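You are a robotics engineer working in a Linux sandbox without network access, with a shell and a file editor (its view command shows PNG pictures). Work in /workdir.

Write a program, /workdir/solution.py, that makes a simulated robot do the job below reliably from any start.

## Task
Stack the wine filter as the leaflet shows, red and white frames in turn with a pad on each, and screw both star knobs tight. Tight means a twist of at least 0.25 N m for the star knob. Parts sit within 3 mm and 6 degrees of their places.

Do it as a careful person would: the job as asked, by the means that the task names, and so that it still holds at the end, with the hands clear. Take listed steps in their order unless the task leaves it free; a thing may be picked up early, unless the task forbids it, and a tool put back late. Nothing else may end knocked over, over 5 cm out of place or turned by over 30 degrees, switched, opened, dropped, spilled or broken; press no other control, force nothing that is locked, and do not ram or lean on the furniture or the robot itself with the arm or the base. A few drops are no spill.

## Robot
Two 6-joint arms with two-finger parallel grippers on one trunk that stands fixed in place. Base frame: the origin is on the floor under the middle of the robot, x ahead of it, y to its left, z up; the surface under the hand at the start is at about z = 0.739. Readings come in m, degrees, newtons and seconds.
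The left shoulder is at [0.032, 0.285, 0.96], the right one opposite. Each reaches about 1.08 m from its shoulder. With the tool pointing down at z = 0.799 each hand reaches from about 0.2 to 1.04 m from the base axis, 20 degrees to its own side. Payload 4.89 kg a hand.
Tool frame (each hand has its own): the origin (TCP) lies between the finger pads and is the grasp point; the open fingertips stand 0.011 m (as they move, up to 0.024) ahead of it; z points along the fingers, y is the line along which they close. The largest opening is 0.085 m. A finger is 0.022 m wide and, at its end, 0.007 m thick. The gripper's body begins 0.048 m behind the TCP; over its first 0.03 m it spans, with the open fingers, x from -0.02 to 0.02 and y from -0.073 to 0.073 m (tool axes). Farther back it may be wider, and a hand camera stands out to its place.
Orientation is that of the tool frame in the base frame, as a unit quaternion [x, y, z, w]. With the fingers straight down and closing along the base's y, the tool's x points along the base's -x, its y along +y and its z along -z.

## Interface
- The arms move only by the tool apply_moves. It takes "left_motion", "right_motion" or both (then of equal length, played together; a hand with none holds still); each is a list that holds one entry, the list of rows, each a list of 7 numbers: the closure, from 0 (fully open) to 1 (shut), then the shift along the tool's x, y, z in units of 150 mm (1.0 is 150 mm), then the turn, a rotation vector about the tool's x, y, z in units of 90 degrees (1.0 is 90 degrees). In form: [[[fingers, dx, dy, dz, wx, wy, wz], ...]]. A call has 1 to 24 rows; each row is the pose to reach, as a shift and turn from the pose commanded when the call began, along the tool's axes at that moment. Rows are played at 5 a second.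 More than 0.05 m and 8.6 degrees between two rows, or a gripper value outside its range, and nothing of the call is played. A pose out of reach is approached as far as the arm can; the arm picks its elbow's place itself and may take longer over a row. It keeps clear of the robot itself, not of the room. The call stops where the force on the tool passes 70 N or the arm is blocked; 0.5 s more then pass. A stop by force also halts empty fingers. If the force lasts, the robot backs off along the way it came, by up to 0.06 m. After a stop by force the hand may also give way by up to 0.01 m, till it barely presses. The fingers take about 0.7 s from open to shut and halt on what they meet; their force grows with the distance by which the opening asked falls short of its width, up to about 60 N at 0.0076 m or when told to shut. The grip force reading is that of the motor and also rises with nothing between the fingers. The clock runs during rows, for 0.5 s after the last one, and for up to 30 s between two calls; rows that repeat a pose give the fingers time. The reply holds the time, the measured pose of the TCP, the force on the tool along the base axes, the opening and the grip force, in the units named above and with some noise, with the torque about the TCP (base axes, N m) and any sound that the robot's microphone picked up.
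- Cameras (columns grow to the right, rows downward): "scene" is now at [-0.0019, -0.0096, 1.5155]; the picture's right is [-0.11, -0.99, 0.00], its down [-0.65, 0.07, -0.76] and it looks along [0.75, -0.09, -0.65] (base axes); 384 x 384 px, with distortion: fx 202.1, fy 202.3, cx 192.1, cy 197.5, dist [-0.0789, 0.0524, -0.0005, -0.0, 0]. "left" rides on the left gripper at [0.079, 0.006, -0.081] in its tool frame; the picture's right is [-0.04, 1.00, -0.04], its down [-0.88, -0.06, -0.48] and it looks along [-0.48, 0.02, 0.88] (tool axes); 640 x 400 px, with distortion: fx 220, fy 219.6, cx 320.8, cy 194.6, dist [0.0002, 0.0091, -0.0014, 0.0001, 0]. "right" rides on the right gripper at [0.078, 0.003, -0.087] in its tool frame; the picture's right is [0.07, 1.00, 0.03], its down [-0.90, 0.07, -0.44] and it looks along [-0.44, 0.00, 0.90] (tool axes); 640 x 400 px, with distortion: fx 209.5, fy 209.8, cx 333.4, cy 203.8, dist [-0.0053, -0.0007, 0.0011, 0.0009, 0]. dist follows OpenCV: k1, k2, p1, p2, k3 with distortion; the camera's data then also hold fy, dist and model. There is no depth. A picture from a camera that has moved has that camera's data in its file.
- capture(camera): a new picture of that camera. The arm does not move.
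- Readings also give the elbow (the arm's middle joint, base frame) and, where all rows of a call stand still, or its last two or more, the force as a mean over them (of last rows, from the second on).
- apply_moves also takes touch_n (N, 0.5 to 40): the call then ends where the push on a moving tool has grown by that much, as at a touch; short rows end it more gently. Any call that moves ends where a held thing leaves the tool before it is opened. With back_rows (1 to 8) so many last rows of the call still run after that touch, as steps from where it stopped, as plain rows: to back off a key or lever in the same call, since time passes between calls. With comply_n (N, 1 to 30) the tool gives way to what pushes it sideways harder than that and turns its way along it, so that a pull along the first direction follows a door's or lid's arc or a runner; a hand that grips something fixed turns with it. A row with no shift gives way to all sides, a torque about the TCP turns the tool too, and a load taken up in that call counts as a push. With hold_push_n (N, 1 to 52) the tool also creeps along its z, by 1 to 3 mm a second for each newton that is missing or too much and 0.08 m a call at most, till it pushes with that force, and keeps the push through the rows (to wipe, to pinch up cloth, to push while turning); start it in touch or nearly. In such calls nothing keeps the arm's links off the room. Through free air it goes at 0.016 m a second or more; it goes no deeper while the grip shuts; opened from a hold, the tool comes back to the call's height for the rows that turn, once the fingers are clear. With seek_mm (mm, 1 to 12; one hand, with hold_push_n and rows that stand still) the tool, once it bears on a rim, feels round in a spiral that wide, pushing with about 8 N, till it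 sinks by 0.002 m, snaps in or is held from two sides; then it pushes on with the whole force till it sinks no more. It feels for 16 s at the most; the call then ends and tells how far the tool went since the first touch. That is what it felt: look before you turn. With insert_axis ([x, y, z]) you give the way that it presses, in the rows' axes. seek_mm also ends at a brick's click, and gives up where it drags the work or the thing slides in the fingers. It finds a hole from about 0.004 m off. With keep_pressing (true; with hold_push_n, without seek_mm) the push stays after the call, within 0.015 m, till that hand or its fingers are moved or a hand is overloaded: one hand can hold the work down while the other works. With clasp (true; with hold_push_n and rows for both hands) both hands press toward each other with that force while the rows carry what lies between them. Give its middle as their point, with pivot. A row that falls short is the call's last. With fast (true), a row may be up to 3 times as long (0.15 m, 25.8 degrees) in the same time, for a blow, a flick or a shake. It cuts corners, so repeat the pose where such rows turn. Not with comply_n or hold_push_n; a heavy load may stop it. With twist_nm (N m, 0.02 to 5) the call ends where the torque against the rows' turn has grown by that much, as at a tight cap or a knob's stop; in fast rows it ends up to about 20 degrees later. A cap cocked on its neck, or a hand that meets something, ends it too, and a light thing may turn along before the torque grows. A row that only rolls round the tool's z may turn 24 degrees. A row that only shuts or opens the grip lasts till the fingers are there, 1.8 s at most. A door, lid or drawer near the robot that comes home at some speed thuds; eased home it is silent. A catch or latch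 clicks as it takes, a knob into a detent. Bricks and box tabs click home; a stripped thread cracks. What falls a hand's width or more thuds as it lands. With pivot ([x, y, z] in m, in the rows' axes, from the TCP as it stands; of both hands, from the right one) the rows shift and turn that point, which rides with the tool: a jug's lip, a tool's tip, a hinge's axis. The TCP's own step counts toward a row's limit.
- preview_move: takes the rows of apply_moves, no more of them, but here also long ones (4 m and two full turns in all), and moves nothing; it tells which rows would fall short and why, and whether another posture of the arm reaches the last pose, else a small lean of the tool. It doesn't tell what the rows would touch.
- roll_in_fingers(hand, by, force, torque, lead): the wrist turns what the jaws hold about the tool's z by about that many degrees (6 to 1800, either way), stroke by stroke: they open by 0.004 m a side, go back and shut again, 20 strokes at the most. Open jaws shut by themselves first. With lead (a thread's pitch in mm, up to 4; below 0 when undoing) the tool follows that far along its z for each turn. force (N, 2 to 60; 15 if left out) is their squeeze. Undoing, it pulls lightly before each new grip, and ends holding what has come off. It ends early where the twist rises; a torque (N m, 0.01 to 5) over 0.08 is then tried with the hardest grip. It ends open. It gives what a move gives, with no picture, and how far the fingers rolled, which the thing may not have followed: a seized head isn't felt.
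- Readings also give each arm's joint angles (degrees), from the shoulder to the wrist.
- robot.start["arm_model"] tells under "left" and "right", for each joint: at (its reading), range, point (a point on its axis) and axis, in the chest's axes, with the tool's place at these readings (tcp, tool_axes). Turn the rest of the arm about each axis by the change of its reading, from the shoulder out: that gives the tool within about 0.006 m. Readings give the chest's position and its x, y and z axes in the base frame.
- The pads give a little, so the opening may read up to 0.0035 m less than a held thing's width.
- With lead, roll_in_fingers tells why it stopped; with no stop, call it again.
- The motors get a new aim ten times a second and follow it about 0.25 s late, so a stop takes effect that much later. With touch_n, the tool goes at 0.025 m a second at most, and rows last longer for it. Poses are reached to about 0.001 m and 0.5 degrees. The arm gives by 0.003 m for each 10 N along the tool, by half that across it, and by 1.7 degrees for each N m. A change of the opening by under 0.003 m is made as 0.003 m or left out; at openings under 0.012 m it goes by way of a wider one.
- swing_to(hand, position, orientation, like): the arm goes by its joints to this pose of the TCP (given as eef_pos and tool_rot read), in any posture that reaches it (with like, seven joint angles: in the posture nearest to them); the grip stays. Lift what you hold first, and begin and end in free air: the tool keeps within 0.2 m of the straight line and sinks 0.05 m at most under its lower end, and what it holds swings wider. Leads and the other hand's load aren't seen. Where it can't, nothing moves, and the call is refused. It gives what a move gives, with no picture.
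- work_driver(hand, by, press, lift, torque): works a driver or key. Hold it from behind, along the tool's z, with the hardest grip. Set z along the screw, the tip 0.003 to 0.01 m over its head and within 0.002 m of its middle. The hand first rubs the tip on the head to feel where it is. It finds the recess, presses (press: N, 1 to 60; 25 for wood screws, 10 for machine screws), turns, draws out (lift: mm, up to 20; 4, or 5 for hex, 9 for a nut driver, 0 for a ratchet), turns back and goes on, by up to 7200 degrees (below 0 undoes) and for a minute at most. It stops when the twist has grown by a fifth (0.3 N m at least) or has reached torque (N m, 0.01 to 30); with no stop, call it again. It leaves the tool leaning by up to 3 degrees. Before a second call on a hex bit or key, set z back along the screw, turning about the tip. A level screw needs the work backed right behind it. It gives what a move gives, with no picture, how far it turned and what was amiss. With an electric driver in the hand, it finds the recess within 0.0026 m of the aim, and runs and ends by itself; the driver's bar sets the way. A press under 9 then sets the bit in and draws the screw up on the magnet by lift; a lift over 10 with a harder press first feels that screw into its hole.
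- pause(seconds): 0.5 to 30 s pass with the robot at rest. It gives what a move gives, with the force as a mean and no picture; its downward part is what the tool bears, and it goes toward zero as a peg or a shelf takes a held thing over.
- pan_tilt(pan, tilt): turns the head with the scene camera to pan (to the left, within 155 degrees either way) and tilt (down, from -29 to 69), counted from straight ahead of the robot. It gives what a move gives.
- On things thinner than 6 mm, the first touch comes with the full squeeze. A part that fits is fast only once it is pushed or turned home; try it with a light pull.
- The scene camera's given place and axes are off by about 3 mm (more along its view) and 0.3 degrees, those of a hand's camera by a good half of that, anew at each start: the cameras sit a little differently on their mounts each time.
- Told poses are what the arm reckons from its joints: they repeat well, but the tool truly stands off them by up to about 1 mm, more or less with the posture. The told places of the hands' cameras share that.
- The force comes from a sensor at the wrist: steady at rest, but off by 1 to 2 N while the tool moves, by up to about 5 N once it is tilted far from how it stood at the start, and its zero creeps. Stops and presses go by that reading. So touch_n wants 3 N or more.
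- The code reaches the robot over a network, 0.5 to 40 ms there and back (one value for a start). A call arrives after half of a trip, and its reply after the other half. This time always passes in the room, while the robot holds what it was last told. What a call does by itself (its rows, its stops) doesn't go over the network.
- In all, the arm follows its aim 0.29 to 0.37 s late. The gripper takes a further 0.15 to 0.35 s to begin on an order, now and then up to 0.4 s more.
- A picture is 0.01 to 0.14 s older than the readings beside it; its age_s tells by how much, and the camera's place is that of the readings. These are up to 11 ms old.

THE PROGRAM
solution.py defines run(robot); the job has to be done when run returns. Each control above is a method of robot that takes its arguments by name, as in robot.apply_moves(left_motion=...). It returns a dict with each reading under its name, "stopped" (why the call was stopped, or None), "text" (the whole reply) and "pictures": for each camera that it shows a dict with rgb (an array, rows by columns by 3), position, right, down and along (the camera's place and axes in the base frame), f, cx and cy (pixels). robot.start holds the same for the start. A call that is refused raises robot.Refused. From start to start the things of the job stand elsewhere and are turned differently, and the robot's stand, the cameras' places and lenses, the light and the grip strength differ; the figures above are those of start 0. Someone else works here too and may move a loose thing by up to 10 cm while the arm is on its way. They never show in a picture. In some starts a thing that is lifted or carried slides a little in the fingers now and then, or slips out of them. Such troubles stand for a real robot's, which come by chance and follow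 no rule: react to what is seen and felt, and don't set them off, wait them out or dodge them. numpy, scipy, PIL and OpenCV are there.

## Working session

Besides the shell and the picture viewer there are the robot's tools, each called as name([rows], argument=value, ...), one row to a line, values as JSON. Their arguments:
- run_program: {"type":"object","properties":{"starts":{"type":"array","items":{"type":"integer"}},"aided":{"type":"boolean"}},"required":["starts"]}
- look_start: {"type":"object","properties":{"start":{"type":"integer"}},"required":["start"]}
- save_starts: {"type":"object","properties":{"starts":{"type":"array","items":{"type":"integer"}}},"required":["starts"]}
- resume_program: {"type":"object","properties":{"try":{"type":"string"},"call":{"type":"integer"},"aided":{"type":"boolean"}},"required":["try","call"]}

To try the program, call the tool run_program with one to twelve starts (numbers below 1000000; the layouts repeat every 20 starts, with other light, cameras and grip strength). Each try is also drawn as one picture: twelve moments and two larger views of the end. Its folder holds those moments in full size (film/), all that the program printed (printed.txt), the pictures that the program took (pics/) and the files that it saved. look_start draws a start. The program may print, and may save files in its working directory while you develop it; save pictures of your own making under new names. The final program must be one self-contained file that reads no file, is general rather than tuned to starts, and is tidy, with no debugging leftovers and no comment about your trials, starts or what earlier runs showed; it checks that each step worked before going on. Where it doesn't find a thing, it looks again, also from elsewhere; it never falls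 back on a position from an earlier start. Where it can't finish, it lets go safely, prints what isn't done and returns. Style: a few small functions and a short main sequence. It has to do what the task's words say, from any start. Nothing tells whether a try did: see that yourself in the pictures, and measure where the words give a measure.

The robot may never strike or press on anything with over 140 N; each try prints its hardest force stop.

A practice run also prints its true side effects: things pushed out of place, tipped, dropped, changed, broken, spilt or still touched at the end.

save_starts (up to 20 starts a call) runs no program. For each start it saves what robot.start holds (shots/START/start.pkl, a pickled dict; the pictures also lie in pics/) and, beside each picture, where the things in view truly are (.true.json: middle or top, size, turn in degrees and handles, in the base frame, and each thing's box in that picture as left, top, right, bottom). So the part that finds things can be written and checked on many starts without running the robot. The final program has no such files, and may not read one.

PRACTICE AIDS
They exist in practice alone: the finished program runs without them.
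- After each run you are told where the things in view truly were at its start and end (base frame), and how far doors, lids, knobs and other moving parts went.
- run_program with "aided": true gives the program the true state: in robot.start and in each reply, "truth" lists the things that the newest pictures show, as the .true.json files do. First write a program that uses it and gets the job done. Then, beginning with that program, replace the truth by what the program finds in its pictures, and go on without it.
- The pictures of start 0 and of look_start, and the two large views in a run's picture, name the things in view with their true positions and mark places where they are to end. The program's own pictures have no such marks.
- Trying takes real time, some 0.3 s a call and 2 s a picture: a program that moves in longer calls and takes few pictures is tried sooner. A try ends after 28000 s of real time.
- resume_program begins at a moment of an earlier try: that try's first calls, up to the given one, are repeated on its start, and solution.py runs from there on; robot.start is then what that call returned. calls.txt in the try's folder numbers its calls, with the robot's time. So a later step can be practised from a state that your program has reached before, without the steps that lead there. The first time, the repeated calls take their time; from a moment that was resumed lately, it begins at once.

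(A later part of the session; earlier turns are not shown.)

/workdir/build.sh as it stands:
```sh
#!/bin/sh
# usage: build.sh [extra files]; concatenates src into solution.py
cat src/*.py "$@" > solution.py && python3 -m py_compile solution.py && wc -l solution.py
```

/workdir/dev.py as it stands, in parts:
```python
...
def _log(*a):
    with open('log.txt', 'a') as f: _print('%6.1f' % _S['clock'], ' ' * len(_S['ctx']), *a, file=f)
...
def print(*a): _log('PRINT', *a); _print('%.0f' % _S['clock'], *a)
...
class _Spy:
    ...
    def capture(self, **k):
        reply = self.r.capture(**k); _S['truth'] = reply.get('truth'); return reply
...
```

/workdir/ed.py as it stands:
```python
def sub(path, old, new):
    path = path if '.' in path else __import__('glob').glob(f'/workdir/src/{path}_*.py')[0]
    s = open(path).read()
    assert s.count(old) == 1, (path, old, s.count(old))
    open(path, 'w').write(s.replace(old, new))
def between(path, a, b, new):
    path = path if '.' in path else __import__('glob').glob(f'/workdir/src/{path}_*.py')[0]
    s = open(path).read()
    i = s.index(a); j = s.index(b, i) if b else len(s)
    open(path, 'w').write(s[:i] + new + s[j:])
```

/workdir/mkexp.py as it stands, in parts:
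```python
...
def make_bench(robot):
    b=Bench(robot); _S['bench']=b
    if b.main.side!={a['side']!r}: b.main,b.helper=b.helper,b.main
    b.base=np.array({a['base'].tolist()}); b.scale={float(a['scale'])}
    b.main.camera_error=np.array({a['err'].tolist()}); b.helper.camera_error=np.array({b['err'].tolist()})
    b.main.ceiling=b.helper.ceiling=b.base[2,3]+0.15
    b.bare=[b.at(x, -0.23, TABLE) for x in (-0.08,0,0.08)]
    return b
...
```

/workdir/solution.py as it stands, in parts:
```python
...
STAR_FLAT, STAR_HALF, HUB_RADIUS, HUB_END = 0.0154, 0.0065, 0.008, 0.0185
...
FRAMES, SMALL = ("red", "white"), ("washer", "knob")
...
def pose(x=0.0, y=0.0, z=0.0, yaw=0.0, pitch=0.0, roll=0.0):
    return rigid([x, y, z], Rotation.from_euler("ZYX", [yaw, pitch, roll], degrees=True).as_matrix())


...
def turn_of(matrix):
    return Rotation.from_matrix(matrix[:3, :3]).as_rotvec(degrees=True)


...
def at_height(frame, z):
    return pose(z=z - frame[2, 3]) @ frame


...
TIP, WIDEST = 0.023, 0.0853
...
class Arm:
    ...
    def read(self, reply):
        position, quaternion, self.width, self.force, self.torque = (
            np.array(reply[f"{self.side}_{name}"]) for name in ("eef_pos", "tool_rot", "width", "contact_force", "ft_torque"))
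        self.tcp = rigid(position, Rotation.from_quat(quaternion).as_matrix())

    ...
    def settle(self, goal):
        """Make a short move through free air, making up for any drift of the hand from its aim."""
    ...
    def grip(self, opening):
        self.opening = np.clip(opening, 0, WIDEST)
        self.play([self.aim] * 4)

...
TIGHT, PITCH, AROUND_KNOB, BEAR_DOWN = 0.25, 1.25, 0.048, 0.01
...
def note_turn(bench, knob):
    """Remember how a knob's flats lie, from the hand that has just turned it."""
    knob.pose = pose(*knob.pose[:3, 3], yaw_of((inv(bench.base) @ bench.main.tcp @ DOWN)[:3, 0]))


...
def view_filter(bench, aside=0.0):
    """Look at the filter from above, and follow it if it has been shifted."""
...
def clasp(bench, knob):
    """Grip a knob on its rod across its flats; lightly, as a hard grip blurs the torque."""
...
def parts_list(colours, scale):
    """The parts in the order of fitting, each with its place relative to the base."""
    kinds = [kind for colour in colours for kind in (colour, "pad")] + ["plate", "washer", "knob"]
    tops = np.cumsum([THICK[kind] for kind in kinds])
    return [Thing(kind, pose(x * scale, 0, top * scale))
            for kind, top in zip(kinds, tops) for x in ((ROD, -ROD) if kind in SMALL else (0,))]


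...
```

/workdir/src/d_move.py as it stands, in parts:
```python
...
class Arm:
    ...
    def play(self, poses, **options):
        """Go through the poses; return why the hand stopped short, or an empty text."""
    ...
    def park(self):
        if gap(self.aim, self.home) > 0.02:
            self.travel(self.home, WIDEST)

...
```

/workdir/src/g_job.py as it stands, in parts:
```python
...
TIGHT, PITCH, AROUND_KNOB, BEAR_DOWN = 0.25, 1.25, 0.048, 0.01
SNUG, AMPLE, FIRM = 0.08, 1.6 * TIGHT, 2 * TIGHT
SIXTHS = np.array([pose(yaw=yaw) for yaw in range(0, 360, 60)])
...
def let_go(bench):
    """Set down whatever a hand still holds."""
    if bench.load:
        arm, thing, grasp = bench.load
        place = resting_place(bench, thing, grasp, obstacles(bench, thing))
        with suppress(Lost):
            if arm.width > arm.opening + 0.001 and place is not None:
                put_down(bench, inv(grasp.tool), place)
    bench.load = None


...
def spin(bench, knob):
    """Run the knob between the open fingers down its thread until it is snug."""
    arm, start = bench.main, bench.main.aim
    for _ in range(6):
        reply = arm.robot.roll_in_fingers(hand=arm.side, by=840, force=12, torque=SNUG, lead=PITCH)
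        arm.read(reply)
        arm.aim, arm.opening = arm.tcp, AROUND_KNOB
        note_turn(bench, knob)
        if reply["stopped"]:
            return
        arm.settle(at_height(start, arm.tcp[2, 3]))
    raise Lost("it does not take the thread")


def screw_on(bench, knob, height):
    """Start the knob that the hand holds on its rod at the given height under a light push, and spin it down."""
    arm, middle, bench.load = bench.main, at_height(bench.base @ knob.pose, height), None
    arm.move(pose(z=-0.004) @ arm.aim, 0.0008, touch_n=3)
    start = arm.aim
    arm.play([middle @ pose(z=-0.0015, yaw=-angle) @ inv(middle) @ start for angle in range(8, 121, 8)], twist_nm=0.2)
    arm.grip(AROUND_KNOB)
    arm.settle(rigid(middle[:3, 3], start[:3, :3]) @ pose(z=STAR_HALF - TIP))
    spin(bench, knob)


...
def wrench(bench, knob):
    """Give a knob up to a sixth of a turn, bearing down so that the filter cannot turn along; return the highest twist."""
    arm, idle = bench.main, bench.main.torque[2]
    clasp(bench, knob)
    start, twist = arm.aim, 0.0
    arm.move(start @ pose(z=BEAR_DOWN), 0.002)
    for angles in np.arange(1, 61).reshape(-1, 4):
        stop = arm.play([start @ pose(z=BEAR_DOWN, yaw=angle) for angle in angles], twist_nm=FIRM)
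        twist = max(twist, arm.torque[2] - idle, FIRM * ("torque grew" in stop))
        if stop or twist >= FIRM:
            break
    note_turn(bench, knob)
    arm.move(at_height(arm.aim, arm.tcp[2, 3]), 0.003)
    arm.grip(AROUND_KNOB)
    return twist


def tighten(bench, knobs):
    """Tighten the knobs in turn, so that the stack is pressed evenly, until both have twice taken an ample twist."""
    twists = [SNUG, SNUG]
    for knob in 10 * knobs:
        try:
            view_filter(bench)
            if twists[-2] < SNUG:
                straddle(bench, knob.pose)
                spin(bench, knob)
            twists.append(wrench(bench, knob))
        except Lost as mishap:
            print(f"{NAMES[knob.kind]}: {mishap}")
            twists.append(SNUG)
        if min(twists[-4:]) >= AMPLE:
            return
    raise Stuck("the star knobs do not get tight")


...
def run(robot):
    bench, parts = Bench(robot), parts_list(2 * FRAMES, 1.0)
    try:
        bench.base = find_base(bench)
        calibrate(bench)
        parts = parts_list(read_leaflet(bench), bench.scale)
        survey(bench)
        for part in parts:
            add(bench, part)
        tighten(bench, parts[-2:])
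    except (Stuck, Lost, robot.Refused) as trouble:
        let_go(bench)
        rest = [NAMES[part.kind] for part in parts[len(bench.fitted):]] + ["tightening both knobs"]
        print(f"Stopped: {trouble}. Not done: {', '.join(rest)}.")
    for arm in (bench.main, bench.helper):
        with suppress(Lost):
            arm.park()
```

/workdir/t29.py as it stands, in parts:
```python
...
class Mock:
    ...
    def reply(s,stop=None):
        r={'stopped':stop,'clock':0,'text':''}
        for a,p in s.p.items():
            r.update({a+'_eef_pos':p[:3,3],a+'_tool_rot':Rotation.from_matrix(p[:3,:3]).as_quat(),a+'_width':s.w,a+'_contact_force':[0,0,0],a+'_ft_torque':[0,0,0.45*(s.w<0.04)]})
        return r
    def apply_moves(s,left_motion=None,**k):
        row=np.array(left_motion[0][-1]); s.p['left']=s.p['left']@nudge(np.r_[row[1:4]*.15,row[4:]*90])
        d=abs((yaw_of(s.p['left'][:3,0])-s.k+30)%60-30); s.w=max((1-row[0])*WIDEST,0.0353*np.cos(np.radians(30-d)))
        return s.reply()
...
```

```bash
cd /workdir; for r in 020 021 022 025; do echo == $r; grep -v "  \. \|clasp\|find_barbs\|straddle" runs/${r}_start63/log.txt | sed -E "s/ +/ /g; s/, /,/g" | cut -c1-330 | head -16; done; awk '/^def _run/{f=1} f' runs/025_start63/solution.py
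```

```text
== 020
1137.8 PRINT fit 0.5350198 [-52.8 -0.8 90.5 0. 0. 100.6]
1146.9 PRINT idle [-0.04 0. 0. ] [-0.05 -0.04 0. ] [-0.09 0.01 0.01]
1150.9 PRINT w 0.0312 clock: 1152.4
left_eef_pos: [0.7419,0.2446,0.8719]
left_tool_rot: [-0.629,0.778,0.001,0.0]
left_contact_force: [-3.9,2.8,19.7]
left_mean force: [-5.42,1.35,21.43]
left_ft_torque: [-0.9,-0.04,0.06]
left_width: 0.0312
left_gripper_force: 72.5
left_joint angles: [3.5,36.0,0.0,83.1,118.9,90.1,81.4]
left_elbow: [0.3091,0.398,1.304]
right_eef_pos: [0.3489,-0.5999,1.0302]
right_tool_rot: [0.0,1.0,0.001,0.001]
right_contact_force: [-0.1,0.1,-1.0]
right_mean force: [0.07,0.03,-0.82]
== 021
1137.8 PRINT fit 0.5368058 [-52.8 -0.8 90.5 0. 0. 100.6]
1146.5 A idle w 0.048 Fz 1.5 Tz [0.01 0.01 0.01] sd [0.01 0.01 0. ]
1146.5 Q idle [(None,None),(None,None)]
1156.6 A (0.0295,0) w 0.0312 Fz 1.8 Tz [ 0.01 0.02 -0.03 -0.05 -0.05 -0.02 -0.02] sd [0.13 0.04 0.03]
1165.0 A (0.0295,0.005) w 0.0312 Fz 11.8 Tz [ 0.03 -0.01 0. -0.04 -0.04 -0.03 0.01] sd [0.06 0.04 0.02]
1173.4 A (0.0295,0.01) w 0.0312 Fz 21.8 Tz [-0.03 -0.03 -0.06 -0.03 -0.02 -0.04 -0.05] sd [0.08 0.03 0.01]
1185.0 A (0.026,0) w 0.0312 Fz 1.1 Tz [ 0.06 0.04 0.08 0.05 -0.02 0.05 0.02] sd [0.13 0.11 0.03]
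1193.4 A (0.026,0.005) w 0.0312 Fz 10.1 Tz [ 0.05 0. 0.05 -0.04 -0.09 -0.05 -0.16] sd [0.26 0.15 0.07]
1201.8 A (0.026,0.01) w 0.0312 Fz 20.9 Tz [-0.2 -0.15 0.03 0.11 0.08 -0.06 -0.1 ] sd [0.37 0.16 0.11]
1213.5 A (0.0,0) w 0.0312 Fz 1.2 Tz [ 0.2 -0.12 0.2 -0.14 0.07 0.07 0.06] sd [0.65 0.22 0.13]
1221.9 A (0.0,0.005) w 0.0312 Fz 8.4 Tz [-0.01 0.22 0.08 0.17 -0.17 0.3 -0.1 ] sd [0.23 0.27 0.16]
1230.3 A (0.0,0.01) w 0.0312 Fz 18.2 Tz [ 0.16 0.23 -0.18 0.17 -0.13 0.11 -0.01] sd [0.43 0.15 0.15]
1239.8 A (-3,-0.44) w 0.0312 Fz -1.9 Tz [-0.28 -0.2 ] sd [0.01 0.11 0.04]
1242.7 A (-6,-0.37) w 0.0312 Fz -1.8 Tz [-0.23 -0.16] sd [0.02 0. 0.04]
1245.6 A (-9,-0.35) w 0.0312 Fz -2.4 Tz [-0.19 -0.17] sd [0.04 0.09 0.01]
1248.5 A (-12,-0.29) w 0.0312 Fz -1.0 Tz [-0.2 -0.14] sd [0.01 0.03 0.03]
== 022
1215.4 ROLL ['fingers rolled: -840.0','strokes: 6'] [ -52.5 -1.1 109.8 1.3 0.6 -140.1] [0.1 0.4 1.1] [-0.04 0. 0. ] 0.0456
1284.9 ROLL ['fingers rolled: -730.0','strokes: 5'] [ -52.7 -1.4 113.6 -0.6 0. -129.6] [0. 0.6 0.2] [-0.07 -0.02 -0.01] 0.046
1348.6 STOP it has come off its thread and is still held
1348.6 ROLL ['fingers rolled: -720.0','strokes: 5','stopped: it has come off its thread and is still held'] [ -52.4 -1.3 121.5 0.5 0.1 -129.6] [-0.4 0. 0.6] [ 0. -0.08 -0.02] 0.0312
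1369.0 feel_top 8.1
1445.2 ROLL ['fingers rolled: 840.0','strokes: 6'] [-53.1 -0.8 114.8 0.7 -0.5 -19.3] [-0.4 0.1 0.8] [-0.01 -0.07 0. ] 0.0516
1507.8 ROLL ['fingers rolled: 840.0','strokes: 6'] [-53. -0.8 112.4 0.2 1. -19.1] [-0.2 -0.4 0.6] [ 0.07 -0.04 0.01] 0.0516
1553.5 STOP the twist at the wrist rose to the torque asked for
1553.5 ROLL ['fingers rolled: 452.0','strokes: 5','stopped: the twist at the wrist rose to the torque asked for'] [-53.3 -0.8 112.7 -0.2 -0.3 39.1] [-0.2 0.3 0.6] [-0.03 -0.06 0. ] 0.0516
1555.8 wrench> yaw -161.6
1577.9 wrench 1.0
1590.3 feel_top 0.1
1590.3 PRINT True
1590.3 retighten> =====
1595.6 wrench> yaw 162.2
1605.8 STOP stopped in row 4 (left hand): the torque grew by the amount asked; the commanded pose is now the measured one
== 025
1176.1 A turned 18.2 [41,52,52,49,54,53,61,52,64,57,52,61,60,61,57,61,69,49,68,44,64,57,61,57,60,58,63,68,58,60] relax [0.41,0.27,0.2] w 0.032 Fz 18.7
1179.3 A [('pressure ',-83.0),('star knob',78.0),('star knob',63.0)]
1230.8 A turned 17.2 [28,43,55,58,57,58,70,52,55,66,49,50,62,66,48,63,73,61,67,47,66,56,61,62,59,61,76,61,45,48] relax [0.34,0.28,0.22] w 0.0328 Fz 18.6
1234.9 A [('pressure ',-83.0),('star knob',78.0),('star knob',54.0)]
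1286.6 A turned 15.4 [19,57,57,60,60,71,59,44,67,48,71,54,65,64,72,52,71,51,68,57,59,68,58,64,66,53,68,55,63,50] relax [0.36,0.32,0.25] w 0.0324 Fz 18.8
1290.0 A [('pressure ',-84.0),('star knob',77.0),('star knob',45.0)]
1341.0 A turned 18.2 [9,35,51,54,52,62,60,61,58,58,61,72,57,60,55,62,61,65,60,56,76,54,61,58,64,72,60,49,80,63] relax [0.44,0.35,0.29] w 0.0335 Fz 17.3
1345.1 A [('pressure ',-84.0),('star knob',77.0),('star knob',37.0)]
1397.0 A turned 16.9 [26,40,50,54,61,60,56,64,59,59,67,55,65,64,57,68,61,51,65,57,61,68,57,62,68,51,66,52,67,66] relax [0.45,0.35,0.34] w 0.0335 Fz 15.6
1400.2 A [('pressure ',-85.0),('star knob',77.0),('star knob',31.0)]
1451.2 A turned 16.0 [21,41,57,54,57,64,61,57,65,63,65,62,66,52,61,64,74,59,61,68,54,60,74,61,68,55,69,51,71,61] relax [0.47,0.34,0.32] w 0.0335 Fz 15.4
1455.0 A [('pressure ',-85.0),('star knob',76.0),('star knob',25.0)]
1455.0 END cpu 4
def _run(robot):
    b=make_bench(robot); arm=b.main
    view_filter(b)
    knob=parts_list(2*FRAMES,b.scale)[-1]; knob.pose=knob.pose@pose(yaw=100.6)
    straddle(b,knob.pose); t0=_S['clock']
    for stroke in range(6):
        clasp(b,knob); start=arm.aim; arm.move(start@pose(z=0.01),0.002); T=[]; a=0
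        for k in range(30):
            if arm.torque[2]<0.66: a+=float(np.clip((0.7-arm.torque[2])*4,0.5,2))
            arm.play([start@pose(z=0.01,yaw=a)]); T.append(int(round(100*arm.torque[2])))
        R=[]
        for s in (1,2,3):
            arm.read(robot.pause(seconds=s)); R.append(float(arm.torque[2]))
        _log('A','turned %.1f'%a,T,'relax',R,'w',arm.width,'Fz',arm.force[2])
        arm.move(at_height(arm.aim,arm.tcp[2,3]),0.003); arm.grip(AROUND_KNOB)
        tr=robot.capture(camera=arm.side).get('truth'); _log('A',[(t['name'][:9],t['yaw']) for t in tr if 'knob' in t['name'] or 'plate' in t['name']])
        if R[-1]>0.5: break
```

```bash
cd /workdir; cat mkexp.py; awk '/^def make_bench/{f=1} /^def _run/{f=0} f' runs/025_start63/solution.py > mb63.py; awk '/^def make_bench/{f=1} /^def _run/{f=0} f' runs/024_start79/solution.py > mb79.py; cat > exp2.py <<'E'
def _truth(robot, arm):
    tr=robot.capture(camera=arm.side).get('truth'); _log('A',[(t['name'][:9],t['yaw'],t['foot_top_z']) for t in tr if 'knob' in t['name'] or 'plate' in t['name'] or 'washer' in t['name']])
def _sweep(robot,b,knob,tag,step,count,limit,press,hard,back=0):
    arm=b.main; clasp(b,knob)
    if back:
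        arm.grip(AROUND_KNOB); arm.settle(arm.aim@pose(yaw=-back)); arm.grip(2*STAR_FLAT*b.scale-0.003)
    if hard: arm.grip(0)
    start=arm.aim; w0=arm.width; T=[]; W=[]
    def go(goal,n=2):
        rel=inv(arm.aim)@goal
        rows=[np.r_[1-arm.opening/WIDEST,t*rel[:3,3]/0.15,t*turn_of(rel)/90].tolist() for t in np.arange(1,n+1)/n]
        r=robot.apply_moves(**{arm.side+'_motion':[rows]}); arm.read(r); arm.aim=goal
        return r['stopped'] or 'crack' in r['text']
    go(start@pose(z=press),8)
    for k in range(1,count+1):
        s=go(start@pose(z=press,yaw=step*k)); T.append(int(round(100*arm.torque[2]))); W.append((round(float(arm.width)*1e4),round(float(arm.force[2]))))
        if s or min(T[-2:])>100*limit or arm.width>w0+0.0036: break
    _log('A',tag,T,W[::3],W[-1],'lag',turn_of(inv(arm.aim)@arm.tcp)[2])
    note_turn(b,knob)
    go(at_height(arm.aim,arm.tcp[2,3]),5); arm.grip(AROUND_KNOB); _truth(robot,arm)
def _run(robot):
    b=make_bench(robot); arm=b.main
    view_filter(b); _truth(robot,arm)
    knob=parts_list(2*FRAMES,b.scale)[-1]; knob.pose=knob.pose@pose(yaw=100.6)
    _sweep(robot,b,knob,'hard',4,45,2.5,0.018,True,60)
    view_filter(b)
    _sweep(robot,b,knob,'hard',4,20,2.5,0.018,True)
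    view_filter(b)
    _sweep(robot,b,knob,'back',-3,12,2.5,0.018,True)
E
./build.sh dev.py mb63.py exp2.py
```

```text
# mkexp.py RUN view_of_main view_of_helper > prelude: defines make_bench(robot)
import pickle,sys
run=sys.argv[1]; a,b=(pickle.load(open(f'runs/{run}/v{int(n):03d}.pkl','rb')) for n in sys.argv[2:4])
assert a['side']!=b['side']
print(f'''
def make_bench(robot):
    b=Bench(robot); _S['bench']=b
    if b.main.side!={a['side']!r}: b.main,b.helper=b.helper,b.main
    b.base=np.array({a['base'].tolist()}); b.scale={float(a['scale'])}
    b.main.camera_error=np.array({a['err'].tolist()}); b.helper.camera_error=np.array({b['err'].tolist()})
    b.main.ceiling=b.helper.ceiling=b.base[2,3]+0.15
    b.bare=[b.at(x, -0.23, TABLE) for x in (-0.08,0,0.08)]
    return b
''')
1300 solution.py
```

resume_program(try="019_start63", call=403, aided=true)

```text
start 63: the program ran to its end; ended at 1291 s after 127 calls; force stops 0; side effects: the hand isn't clear of wf cover; picture: runs/028_start63/film.png
truly, at the start (base frame, m): red filter frame middle [0.639, 0.539, 0.752], turned -46.0 degrees; filter pad middle [0.672, 0.39, 0.758], turned -9.0 degrees; white filter frame middle [1.01, -0.156, 0.748], turned -77.0 degrees; filter pad middle [0.728, -0.027, 0.758], turned -16.0 degrees; red filter frame middle [0.822, 0.593, 0.75], turned 42.0 degrees; filter pad middle [0.824, 0.421, 0.758], turned 11.0 degrees; white filter frame middle [0.752, -0.169, 0.752], turned -164.0 degrees; filter pad middle [0.89, -0.006, 0.758], turned 12.0 degrees; pressure plate middle [0.878, 0.129, 0.759], turned -87.0 degrees; washer middle [0.773, 0.322, 0.755], turned -74.0 degrees; washer middle [0.809, 0.068, 0.755], turned -99.0 degrees; star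 knob middle [0.673, 0.311, 0.759], turned -144.0 degrees; star knob middle [0.669, 0.044, 0.759], turned -142.0 degrees; filter base middle [0.736, 0.19, 0.798], turned -81.0 degrees; grey plastic board middle [0.779, 0.197, 0.746], turned -81.0 degrees
truly, at the end (base frame, m): red filter frame middle [0.69, 0.246, 0.77], turned 179.0 degrees; filter pad middle [0.689, 0.246, 0.778], turned -2.0 degrees; white filter frame middle [0.69, 0.246, 0.816], turned -2.0 degrees; filter pad middle [0.69, 0.246, 0.793], turned -1.0 degrees; red filter frame middle [0.689, 0.246, 0.801], turned 179.0 degrees; filter pad middle [0.689, 0.246, 0.808], turned -1.0 degrees; white filter frame middle [0.689, 0.246, 0.785], turned -2.0 degrees; filter pad middle [0.69, 0.245, 0.824], turned 178.0 degrees; pressure plate middle [0.69, 0.246, 0.838], turned 178.0 degrees; washer middle [0.636, 0.248, 0.834], turned -172.0 degrees; washer middle [0.742, 0.244, 0.834], turned 160.0 degrees; star knob middle [0.636, 0.247, 0.848], turned -21.0 degrees; star knob middle [0.742, 0.244, 0.848], turned -115.0 degrees; filter base middle [0.69, 0.256, 0.798], turned 178.0 degrees; grey plastic board middle [0.753, 0.178, 0.746], turned -86.0 degrees; wine filter leaflet middle [1.05, 0.245, 0.87], turned -80.0 degrees
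```

```bash
cd /workdir; grep -v "  \. \|straddle" runs/028*/log.txt | sed -E "s/ +/ /g; s/, /,/g" | cut -c1-520
```

```text
1128.2 find_barbs v0 [-0.08 0.58 -1.06]
1128.2 A [('pressure ',-83.0,[0.825,0.85]),('washer',-73.0,[0.833,0.835]),('star knob',78.0,[0.835,0.86]),('star knob',77.0,[0.835,0.86])]
1136.5 clasp 0.0316
1197.0 A hard [28,63,34,69,49,74,57,91,116,57,130,124,111,133,62,75,127,145,69,47,138,56,103,130,53,73,112,100,108,101,66,113,89,79,56,20,63,68,26,148,206,216,210,174,188] [(312,37),(312,40),(316,33),(316,33),(316,32),(320,29),(320,24),(320,23),(320,26),(316,19),(316,27),(316,15),(316,13),(316,16),(316,18)] (316,22) lag -3.4298229173940453
1200.6 A [('pressure ',-170.0,[0.825,0.851]),('washer',-160.0,[0.833,0.836]),('washer',171.0,[0.833,0.836]),('star knob',-9.0,[0.835,0.861]),('star knob',-98.0,[0.835,0.861])]
1206.0 find_barbs v1 False
1208.1 find_barbs v2 False
1210.2 find_barbs v3 False
1218.6 clasp 0.0312
1242.3 A hard [168,170,233,195,240,162,193,177,165,175,145,240,214,203,187,192,186] [(312,36),(320,36),(320,37),(320,37),(331,36),(348,31)] (352,33) lag -3.33412952252052
1246.8 A [('pressure ',166.0,[0.825,0.851]),('washer',176.0,[0.833,0.836]),('washer',148.0,[0.833,0.836]),('star knob',-33.0,[0.835,0.861]),('star knob',-147.0,[0.835,0.861])]
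1250.8 find_barbs v4 False
1252.9 find_barbs v5 False
1255.0 find_barbs v6 False
1269.7 clasp 0.0324
1287.2 A back [-124,-196,-157,-173,-149,-162,-166,-163,-159,-185,-193,-182] [(324,39),(324,40),(324,40),(328,38)] (331,40) lag 3.6050413001165187
1290.8 A [('pressure ',178.0,[0.825,0.851]),('washer',-172.0,[0.833,0.836]),('washer',160.0,[0.833,0.836]),('star knob',-21.0,[0.835,0.861]),('star knob',-115.0,[0.835,0.861])]
1290.8 END cpu 6
```

```bash
cd /workdir; python3 - <<'E'
import re
for r in ('91','75'):
    out=''
    for l in open(f'/workdir/runs/027_start{r}/log.txt'):
        m=re.search(r"'wrench'.* F \[([^\]]*)\] w (\S+) T \[([^\]]*)\]",l)
        if m: out+=' %d/%d/%d'%(round(float(m.group(3).split()[2])*100),float(m.group(2))*1e4-300,float(m.group(1).split()[2]))
        if 'wrench>' in l: out+='\n'
    print(out)
E
sed -n '/^def note_turn/,/^def feel_top/p' src/g_job.py | head -5; cat src/f_plan.py
```

```text
 13/3/13 17/9/11 18/9/11 21/9/12 27/9/11 29/9/10 33/9/9 38/9/10 44/13/8 46/16/9 53/20/8
 21/9/14 25/9/13 29/9/13 32/9/12 41/13/10 41/13/10 46/16/10 50/16/9 30/23/8 44/33/6 44/37/6 38/43/4 43/47/5 29/54/4 31/54/4
 40/23/10 32/33/9 43/40/7 38/43/7 37/47/5 35/54/5 23/54/3 22/54/4 12/47/3 11/43/3 6/37/2 4/25/3 -4/20/2 0/9/3 46/9/2
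 40/13/12 41/20/10 37/25/8 43/37/6 39/43/6 34/47/5 33/47/5 35/54/3 27/54/4 19/47/3 13/43/2 9/40/2 8/33/1 -14/23/2 -10/13/2

 9/9/18 13/9/15 16/9/16 19/9/16 21/9/16 23/13/16 29/13/16 33/13/14 39/13/14 43/13/13 47/13/13 49/20/13
 12/9/17 13/9/15 16/13/16 21/13/16 21/13/15 27/13/16 28/13/13 34/13/13 38/13/14 39/13/14 44/16/13 48/20/11 55/20/12
 41/23/15 47/33/14 49/40/12
 40/25/15 42/33/13 50/40/12
def note_turn(bench, knob):
    """Remember how a knob's flats lie, from the hand that has just turned it."""
    knob.pose = pose(*knob.pose[:3, 3], yaw_of((inv(bench.base) @ bench.main.tcp @ DOWN)[:3, 0]))




# ---------------------------------------------------------------- choosing a grasp

LEANS = (0, -10, 10, -20, 20, -30, 30, -45, -60)


@dataclass
class Hold:
    """A way to hold a thing; it also counts turned half round. With the `good` leans the thing can go on the rods."""
    width: float
    depth: float
    heading: float
    good: tuple = ()
    cost: float = 0
    x: float = 0
    y: float = 0
    cant: float = 0
    leans: tuple = LEANS
    setback: float = 0.012


@dataclass
class Grasp:
    """`tool` is the tool's pose in the frame of the thing, and `start` the thing's pose once it is gripped."""
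    arm: Arm
    tool: np.ndarray
    start: np.ndarray
    width: float
    cost: float
    direct: bool


BY_EAR = [Hold(2 * EAR_SIDE, 0.0065, heading, cost=20, x=0.056) for heading in (0, 180)]
BY_BAR = [Hold(2 * BAR, 0.009, 0, LEANS[:3])] + [
    Hold(BODY - RIM, 0.009, heading, cost=15 + 3 * cant, y=PORT, cant=cant) for heading in (0, 180) for cant in (0, 12, 24)]
HOLDS = {
    "red": BY_BAR + BY_EAR,
    "white": BY_BAR + BY_EAR,
    "pad": [Hold(2 * EAR_SIDE, 0.0065, 180, (0, -10, -20, -30), x=0.056)] + BY_EAR,
    "plate": [Hold(0.0112, -0.003, 90, LEANS[:7])] + BY_EAR,
    "washer": [Hold(0.0224, 0.005, 90, LEANS[:7]), Hold(0.0224, 0.002, 0, (0,), cost=60)],
    "flat": [Hold(0.0224, 0.005, heading, (10, -10), leans=(10, -10), setback=0.051) for heading in (0, 45, 90, 135)],
    0: [Hold(2 * STAR_FLAT, 0.0065, heading, (0,)) for heading in (0, 60, 120)],
    90: [Hold(0.034, 0.012, 90)],
    180: [Hold(2 * STAR_FLAT, 0.0055, heading) for heading in (0, 60, 120)],
}


def attitude(knob):
    return 90 * round(tilt_of(knob) / 90)


def obstacles(bench, but):
    """Top points of everything that stands on the bench."""
    shapes = {"knob": np.vstack([STAR + [0, 0, STAR_HALF], HUB - [0, 0, HUB_END]]),
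              "plate": np.vstack([SHEET[:, 0], np.linspace([0, -0.028, 0.018], [0, 0.028, 0.018], 9)])}
    things = [t for t in bench.things if t is not but] + [Thing(t.kind, bench.base @ t.pose) for t in bench.fitted[-2:]]
    fixed = [[x, LEAFLET + 0.5 * z, TABLE + z] for x in np.arange(-0.27, 0.27, 0.01) for z in np.arange(0, 0.27, 0.015)]
    fixed += [[side * ROD, y, z] for side in (1, -1) for y, z in ((0.004, ROD_HEIGHT), (-0.004, ROD_HEIGHT), (-0.066, 0))]
    return np.vstack([apply(bench.base, np.vstack([fixed, EDGES["base"][:, 0] * bench.scale]))] + [
        apply(t.pose, bench.scale * (shapes[t.kind] if t.kind in shapes else EDGES[t.kind][:, 0])) for t in things])


def risk(bench, arm, tool, width, tops):
    """A cost for a tool pose that grows as the hand, a set of balls, comes near anything; infinite if it cannot be."""
    if not arm.reaches(tool):
        return np.inf
    y = width / 2 + 0.007
    half = [(0.007, y + 0.004, 0.019, 0.004), (-0.007, y + 0.004, 0.019, 0.004), (0, y + 0.004, 0.019, 0.004),
            (0, y + 0.004, 0, 0.011), (0, y + 0.014, -0.03, 0.017), (0, 0.045, -0.068, 0.024), (0.085, 0.025, -0.1, 0.03),
            (0, 0, -0.07, 0.022), (0, 0, -0.12, 0.045), (0, 0, -0.18, 0.05), (0, 0, -0.242, 0.065)]
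    balls = np.vstack([half, np.multiply(half, [1, -1, 1, 1])])
    centres, radii = np.vstack([apply(tool, balls[:, :3]), arm.posture(tool)[0]]), np.r_[balls[:, 3], 0.065]
    offsets = np.maximum(centres[:, None] - tops[norm(tops - tool[:3, 3], axis=1) < 0.4], [-np.inf, -np.inf, 0])
    room = min(np.min(norm(offsets, axis=2) - radii[:, None], initial=1),
               np.min((centres[:, 2] - radii)[radii > 0.015]) - bench.floors()[1])
    return np.inf if room < -0.006 else 10000 * max(0.003 - room, 0) + abs(arm.posture(tool)[1]) / 20


def grasps(bench, thing, tops):
    """All grasps of a thing that an arm can make, the best first. A washer off its rib needs the fingers' corners."""
    key = attitude(thing.pose) if thing.kind == "knob" else thing.kind
    if key == "washer" and abs(thing.pose[2, 3] - bench.at(0, 0, RIB)[2, 3]) > 0.003:
        key = "flat"
    level, found = pose(roll=-key if thing.kind == "knob" else 0), []
    ways = [(hold, lean) for hold in HOLDS[key] for lean in hold.leans]
    for arm, (hold, lean), half_turn in itertools.product((bench.main, bench.helper), ways, (0, 180)):
        sine = np.sin(np.radians(lean))
        seat = level @ pose(yaw=half_turn) @ pose(hold.x * bench.scale, hold.y * bench.scale, -hold.depth)
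        tool = seat @ pose(yaw=hold.heading) @ pose(-hold.setback * sine, 0, 0.011 * abs(sine), 0, lean, 180) @ pose(z=-TIP)
        start = thing.pose @ seat @ pose(roll=-hold.cant) @ inv(seat)
        direct = arm is bench.main and lean in hold.good
        cost = hold.cost + abs(lean) + 80 * (not direct) + risk(bench, arm, start @ tool, hold.width, tops)
        if cost < np.inf:
            found.append(Grasp(arm, tool, start, hold.width * bench.scale, cost, direct))
    return sorted(found, key=lambda grasp: grasp.cost)


def resting_place(bench, thing, grasp, tops, tip=0):
    """Where to set a thing down for a new grasp, a knob tipped about the line of the fingers; None if nowhere."""
    if thing.kind == "knob":
        lying = rigid([0, 0, 0], turn(tip * (thing.pose @ grasp.tool)[:3, 1]) @ thing.pose[:3, :3])
        lying = at_height(lying, KNOB_HEIGHT[attitude(lying)] * bench.scale)
        if tip and attitude(lying) >= attitude(thing.pose) or (lying @ grasp.tool)[2, 2] > -0.45:
            return None
    else:
        lying = pose(z=THICK[thing.kind] * bench.scale)
    options = [(np.inf, None)]
    for spot, yaw in itertools.product(bench.bare, range(0, 360, 30)):
        place = spot @ pose(yaw=yaw) @ lying
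        if bench.main.reaches(spot @ pose(yaw=90) @ DOWN) and norm(tops[:, :2] - spot[:2, 3], axis=1).min() > 0.085:
            askew = 1 - bench.main.sign * place[1, 2] if thing.kind == "knob" else abs(np.sin(np.radians(yaw)))
            cost = 100 * apart(spot, bench.base) + 30 * askew
            options.append((cost + risk(bench, grasp.arm, place @ grasp.tool, grasp.width, tops), place))
    return min(options, key=first)[1]


def plan(bench, thing):
    """A grasp, and the place to set the thing down first if it cannot go on the rods with that grasp."""
    tops = obstacles(bench, thing)
    options = grasps(bench, thing, tops)
    tipped = itertools.product(options, (90, -90)) if thing.kind == "knob" and attitude(thing.pose) else []
    for grasp, tip in [*tipped, *itertools.product(options, [0])]:
        place = None if grasp.direct else resting_place(bench, thing, grasp, tops, tip)
        if grasp.direct or place is not None:
            return grasp, place
    raise Lost("no hand can take it")
```

```bash
cd /workdir; cat > p4.py <<'E'
from ed import *
sub('g','''        if reply["stopped"]:
            return
        arm.settle(at_height(start, arm.tcp[2, 3]))
''','''        arm.settle(at_height(start, arm.tcp[2, 3]))
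        if reply["stopped"]:
            return
''')
sub('g','''    arm.play([middle @ pose(z=-0.0015, yaw=-angle) @ inv(middle) @ start for angle in range(8, 121, 8)], twist_nm=0.2)
''','''    with suppress(Lost):
        arm.play([middle @ pose(z=-0.0015, yaw=-yaw) @ inv(middle) @ start for yaw in range(8, 121, 8)], twist_nm=0.2)
''')
sub('g','''        if stop or twist >= FIRM:
''','''        slipping = arm.width > 2 * STAR_FLAT * bench.scale + 0.0022
        if stop or twist >= (AMPLE if slipping else FIRM):
''')
sub('g','0.08, 1.6 * TIGHT','0.08, 1.4 * TIGHT')
sub('g','''            twists.append(SNUG)
        if min(twists[-4:]) >= AMPLE:
            return
''','''            bench.main.grip(AROUND_KNOB)
            twists.append(SNUG)
        if min(twists[-4:]) >= AMPLE:
            return min(twists[-2:])
''')
sub('g','''    """Tighten the knobs in turn, so that the stack is pressed evenly, until both have twice taken an ample twist."""''',
'''    """Tighten the knobs in turn until both have twice taken an ample twist; return the lesser last twist."""''')
sub('g','''        tighten(bench, parts[-2:])
''','''        twist = tighten(bench, parts[-2:])
        print(f"The filter is stacked, and both knobs took a twist of {twist:.2f} N m or more.")
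''')
sub('g','''        with suppress(Lost):
            arm.park()''','''        with suppress(Lost, robot.Refused):
            arm.park()''')
E
python3 p4.py; ./build.sh; awk 'length>120{print FILENAME":"FNR": "$0}' src/*.py | sed 's/^src\///'
```

```text
1186 solution.py
b_vision.py:34:         sampled = cv2.remap(self.rgb, uv.reshape(len(uv), -1, 2), None, cv2.INTER_CUBIC, borderMode=cv2.BORDER_REPLICATE)
b_vision.py:179:     return [rigid(spot, ground[:3, :3]) @ pose(yaw=yaw) for spot, yaw in zip(spots, yaws[np.argmax(scores, 0).flat[nearest]])]
c_small.py:22:     middle = least_squares(lambda p: np.concatenate([np.cross(p - eye, ray) / norm(ray) for eye, ray in rays]), guess[:3, 3])
d_move.py:22:             np.array(reply[f"{self.side}_{name}"]) for name in ("eef_pos", "tool_rot", "width", "contact_force", "ft_torque"))
d_move.py:50:         """Poses on the way to a goal. What is held level stays so, and the last joint rolls the way round that it can."""
e_bench.py:65:     sightings += sight_ports(bench, main, [(0, 0.1, 0.13), (0, -0.1, 0.13), (90, 0, 0.13), (0, 0, 0.21), (-90, 0, 0.13)])
e_bench.py:96:             bench.things = [t for t in bench.things if t.kind != thing.kind or apart(t.pose, thing.pose) > 0.03] + [thing]
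e_bench.py:115:             views.append(arm.look(bench.scale, arm.viewpoint(bench.at(column * bench.main.sign, row, 0, 90), height=0.18)))
e_bench.py:124:         colour = first_colour(bench.main.look(bench.scale, bench.main.above(tool)), bench.at(0, 0.2, TABLE) @ pose(roll=63))
e_bench.py:157:             thing = known and examine(bench, min(known, key=lambda t: apart(t.pose, bench.at(-0.05 * bench.main.sign, -0.23))))
f_plan.py:36:     Hold(BODY - RIM, 0.009, heading, cost=15 + 3 * cant, y=PORT, cant=cant) for heading in (0, 180) for cant in (0, 12, 24)]
f_plan.py:60:     fixed += [[side * ROD, y, z] for side in (1, -1) for y, z in ((0.004, ROD_HEIGHT), (-0.004, ROD_HEIGHT), (-0.066, 0))]
f_plan.py:71:             (0, y + 0.004, 0, 0.011), (0, y + 0.014, -0.03, 0.017), (0, 0.045, -0.068, 0.024), (0.085, 0.025, -0.1, 0.03),
f_plan.py:91:         tool = seat @ pose(yaw=hold.heading) @ pose(-hold.setback * sine, 0, 0.011 * abs(sine), 0, lean, 180) @ pose(z=-TIP)
g_job.py:69:     score, fit = max(((support(view, fit, EDGES[kind], 0.0007) + 0.06 * (fit is fits[0]), fit) for fit in fits), key=first)
g_job.py:101:     """Slide the held part down the rods. If it catches on the shoulder under their thread, stir it under a light push."""
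g_job.py:119:     arm.play([pose(*radius * circle(7)[k % 7, :2], -0.0013) @ middle @ pose(yaw=0.5 * np.sin(0.3 * k)) @ inv(middle) @ start
g_job.py:195:         found = [inv(seat) @ frame @ pose(yaw=90 * k) for frame in found for k in range(4) if apart(frame, seat) < 0.005]
g_job.py:264:     """Give a knob up to a sixth of a turn, bearing down so that the filter cannot turn along; return the highest twist."""
```

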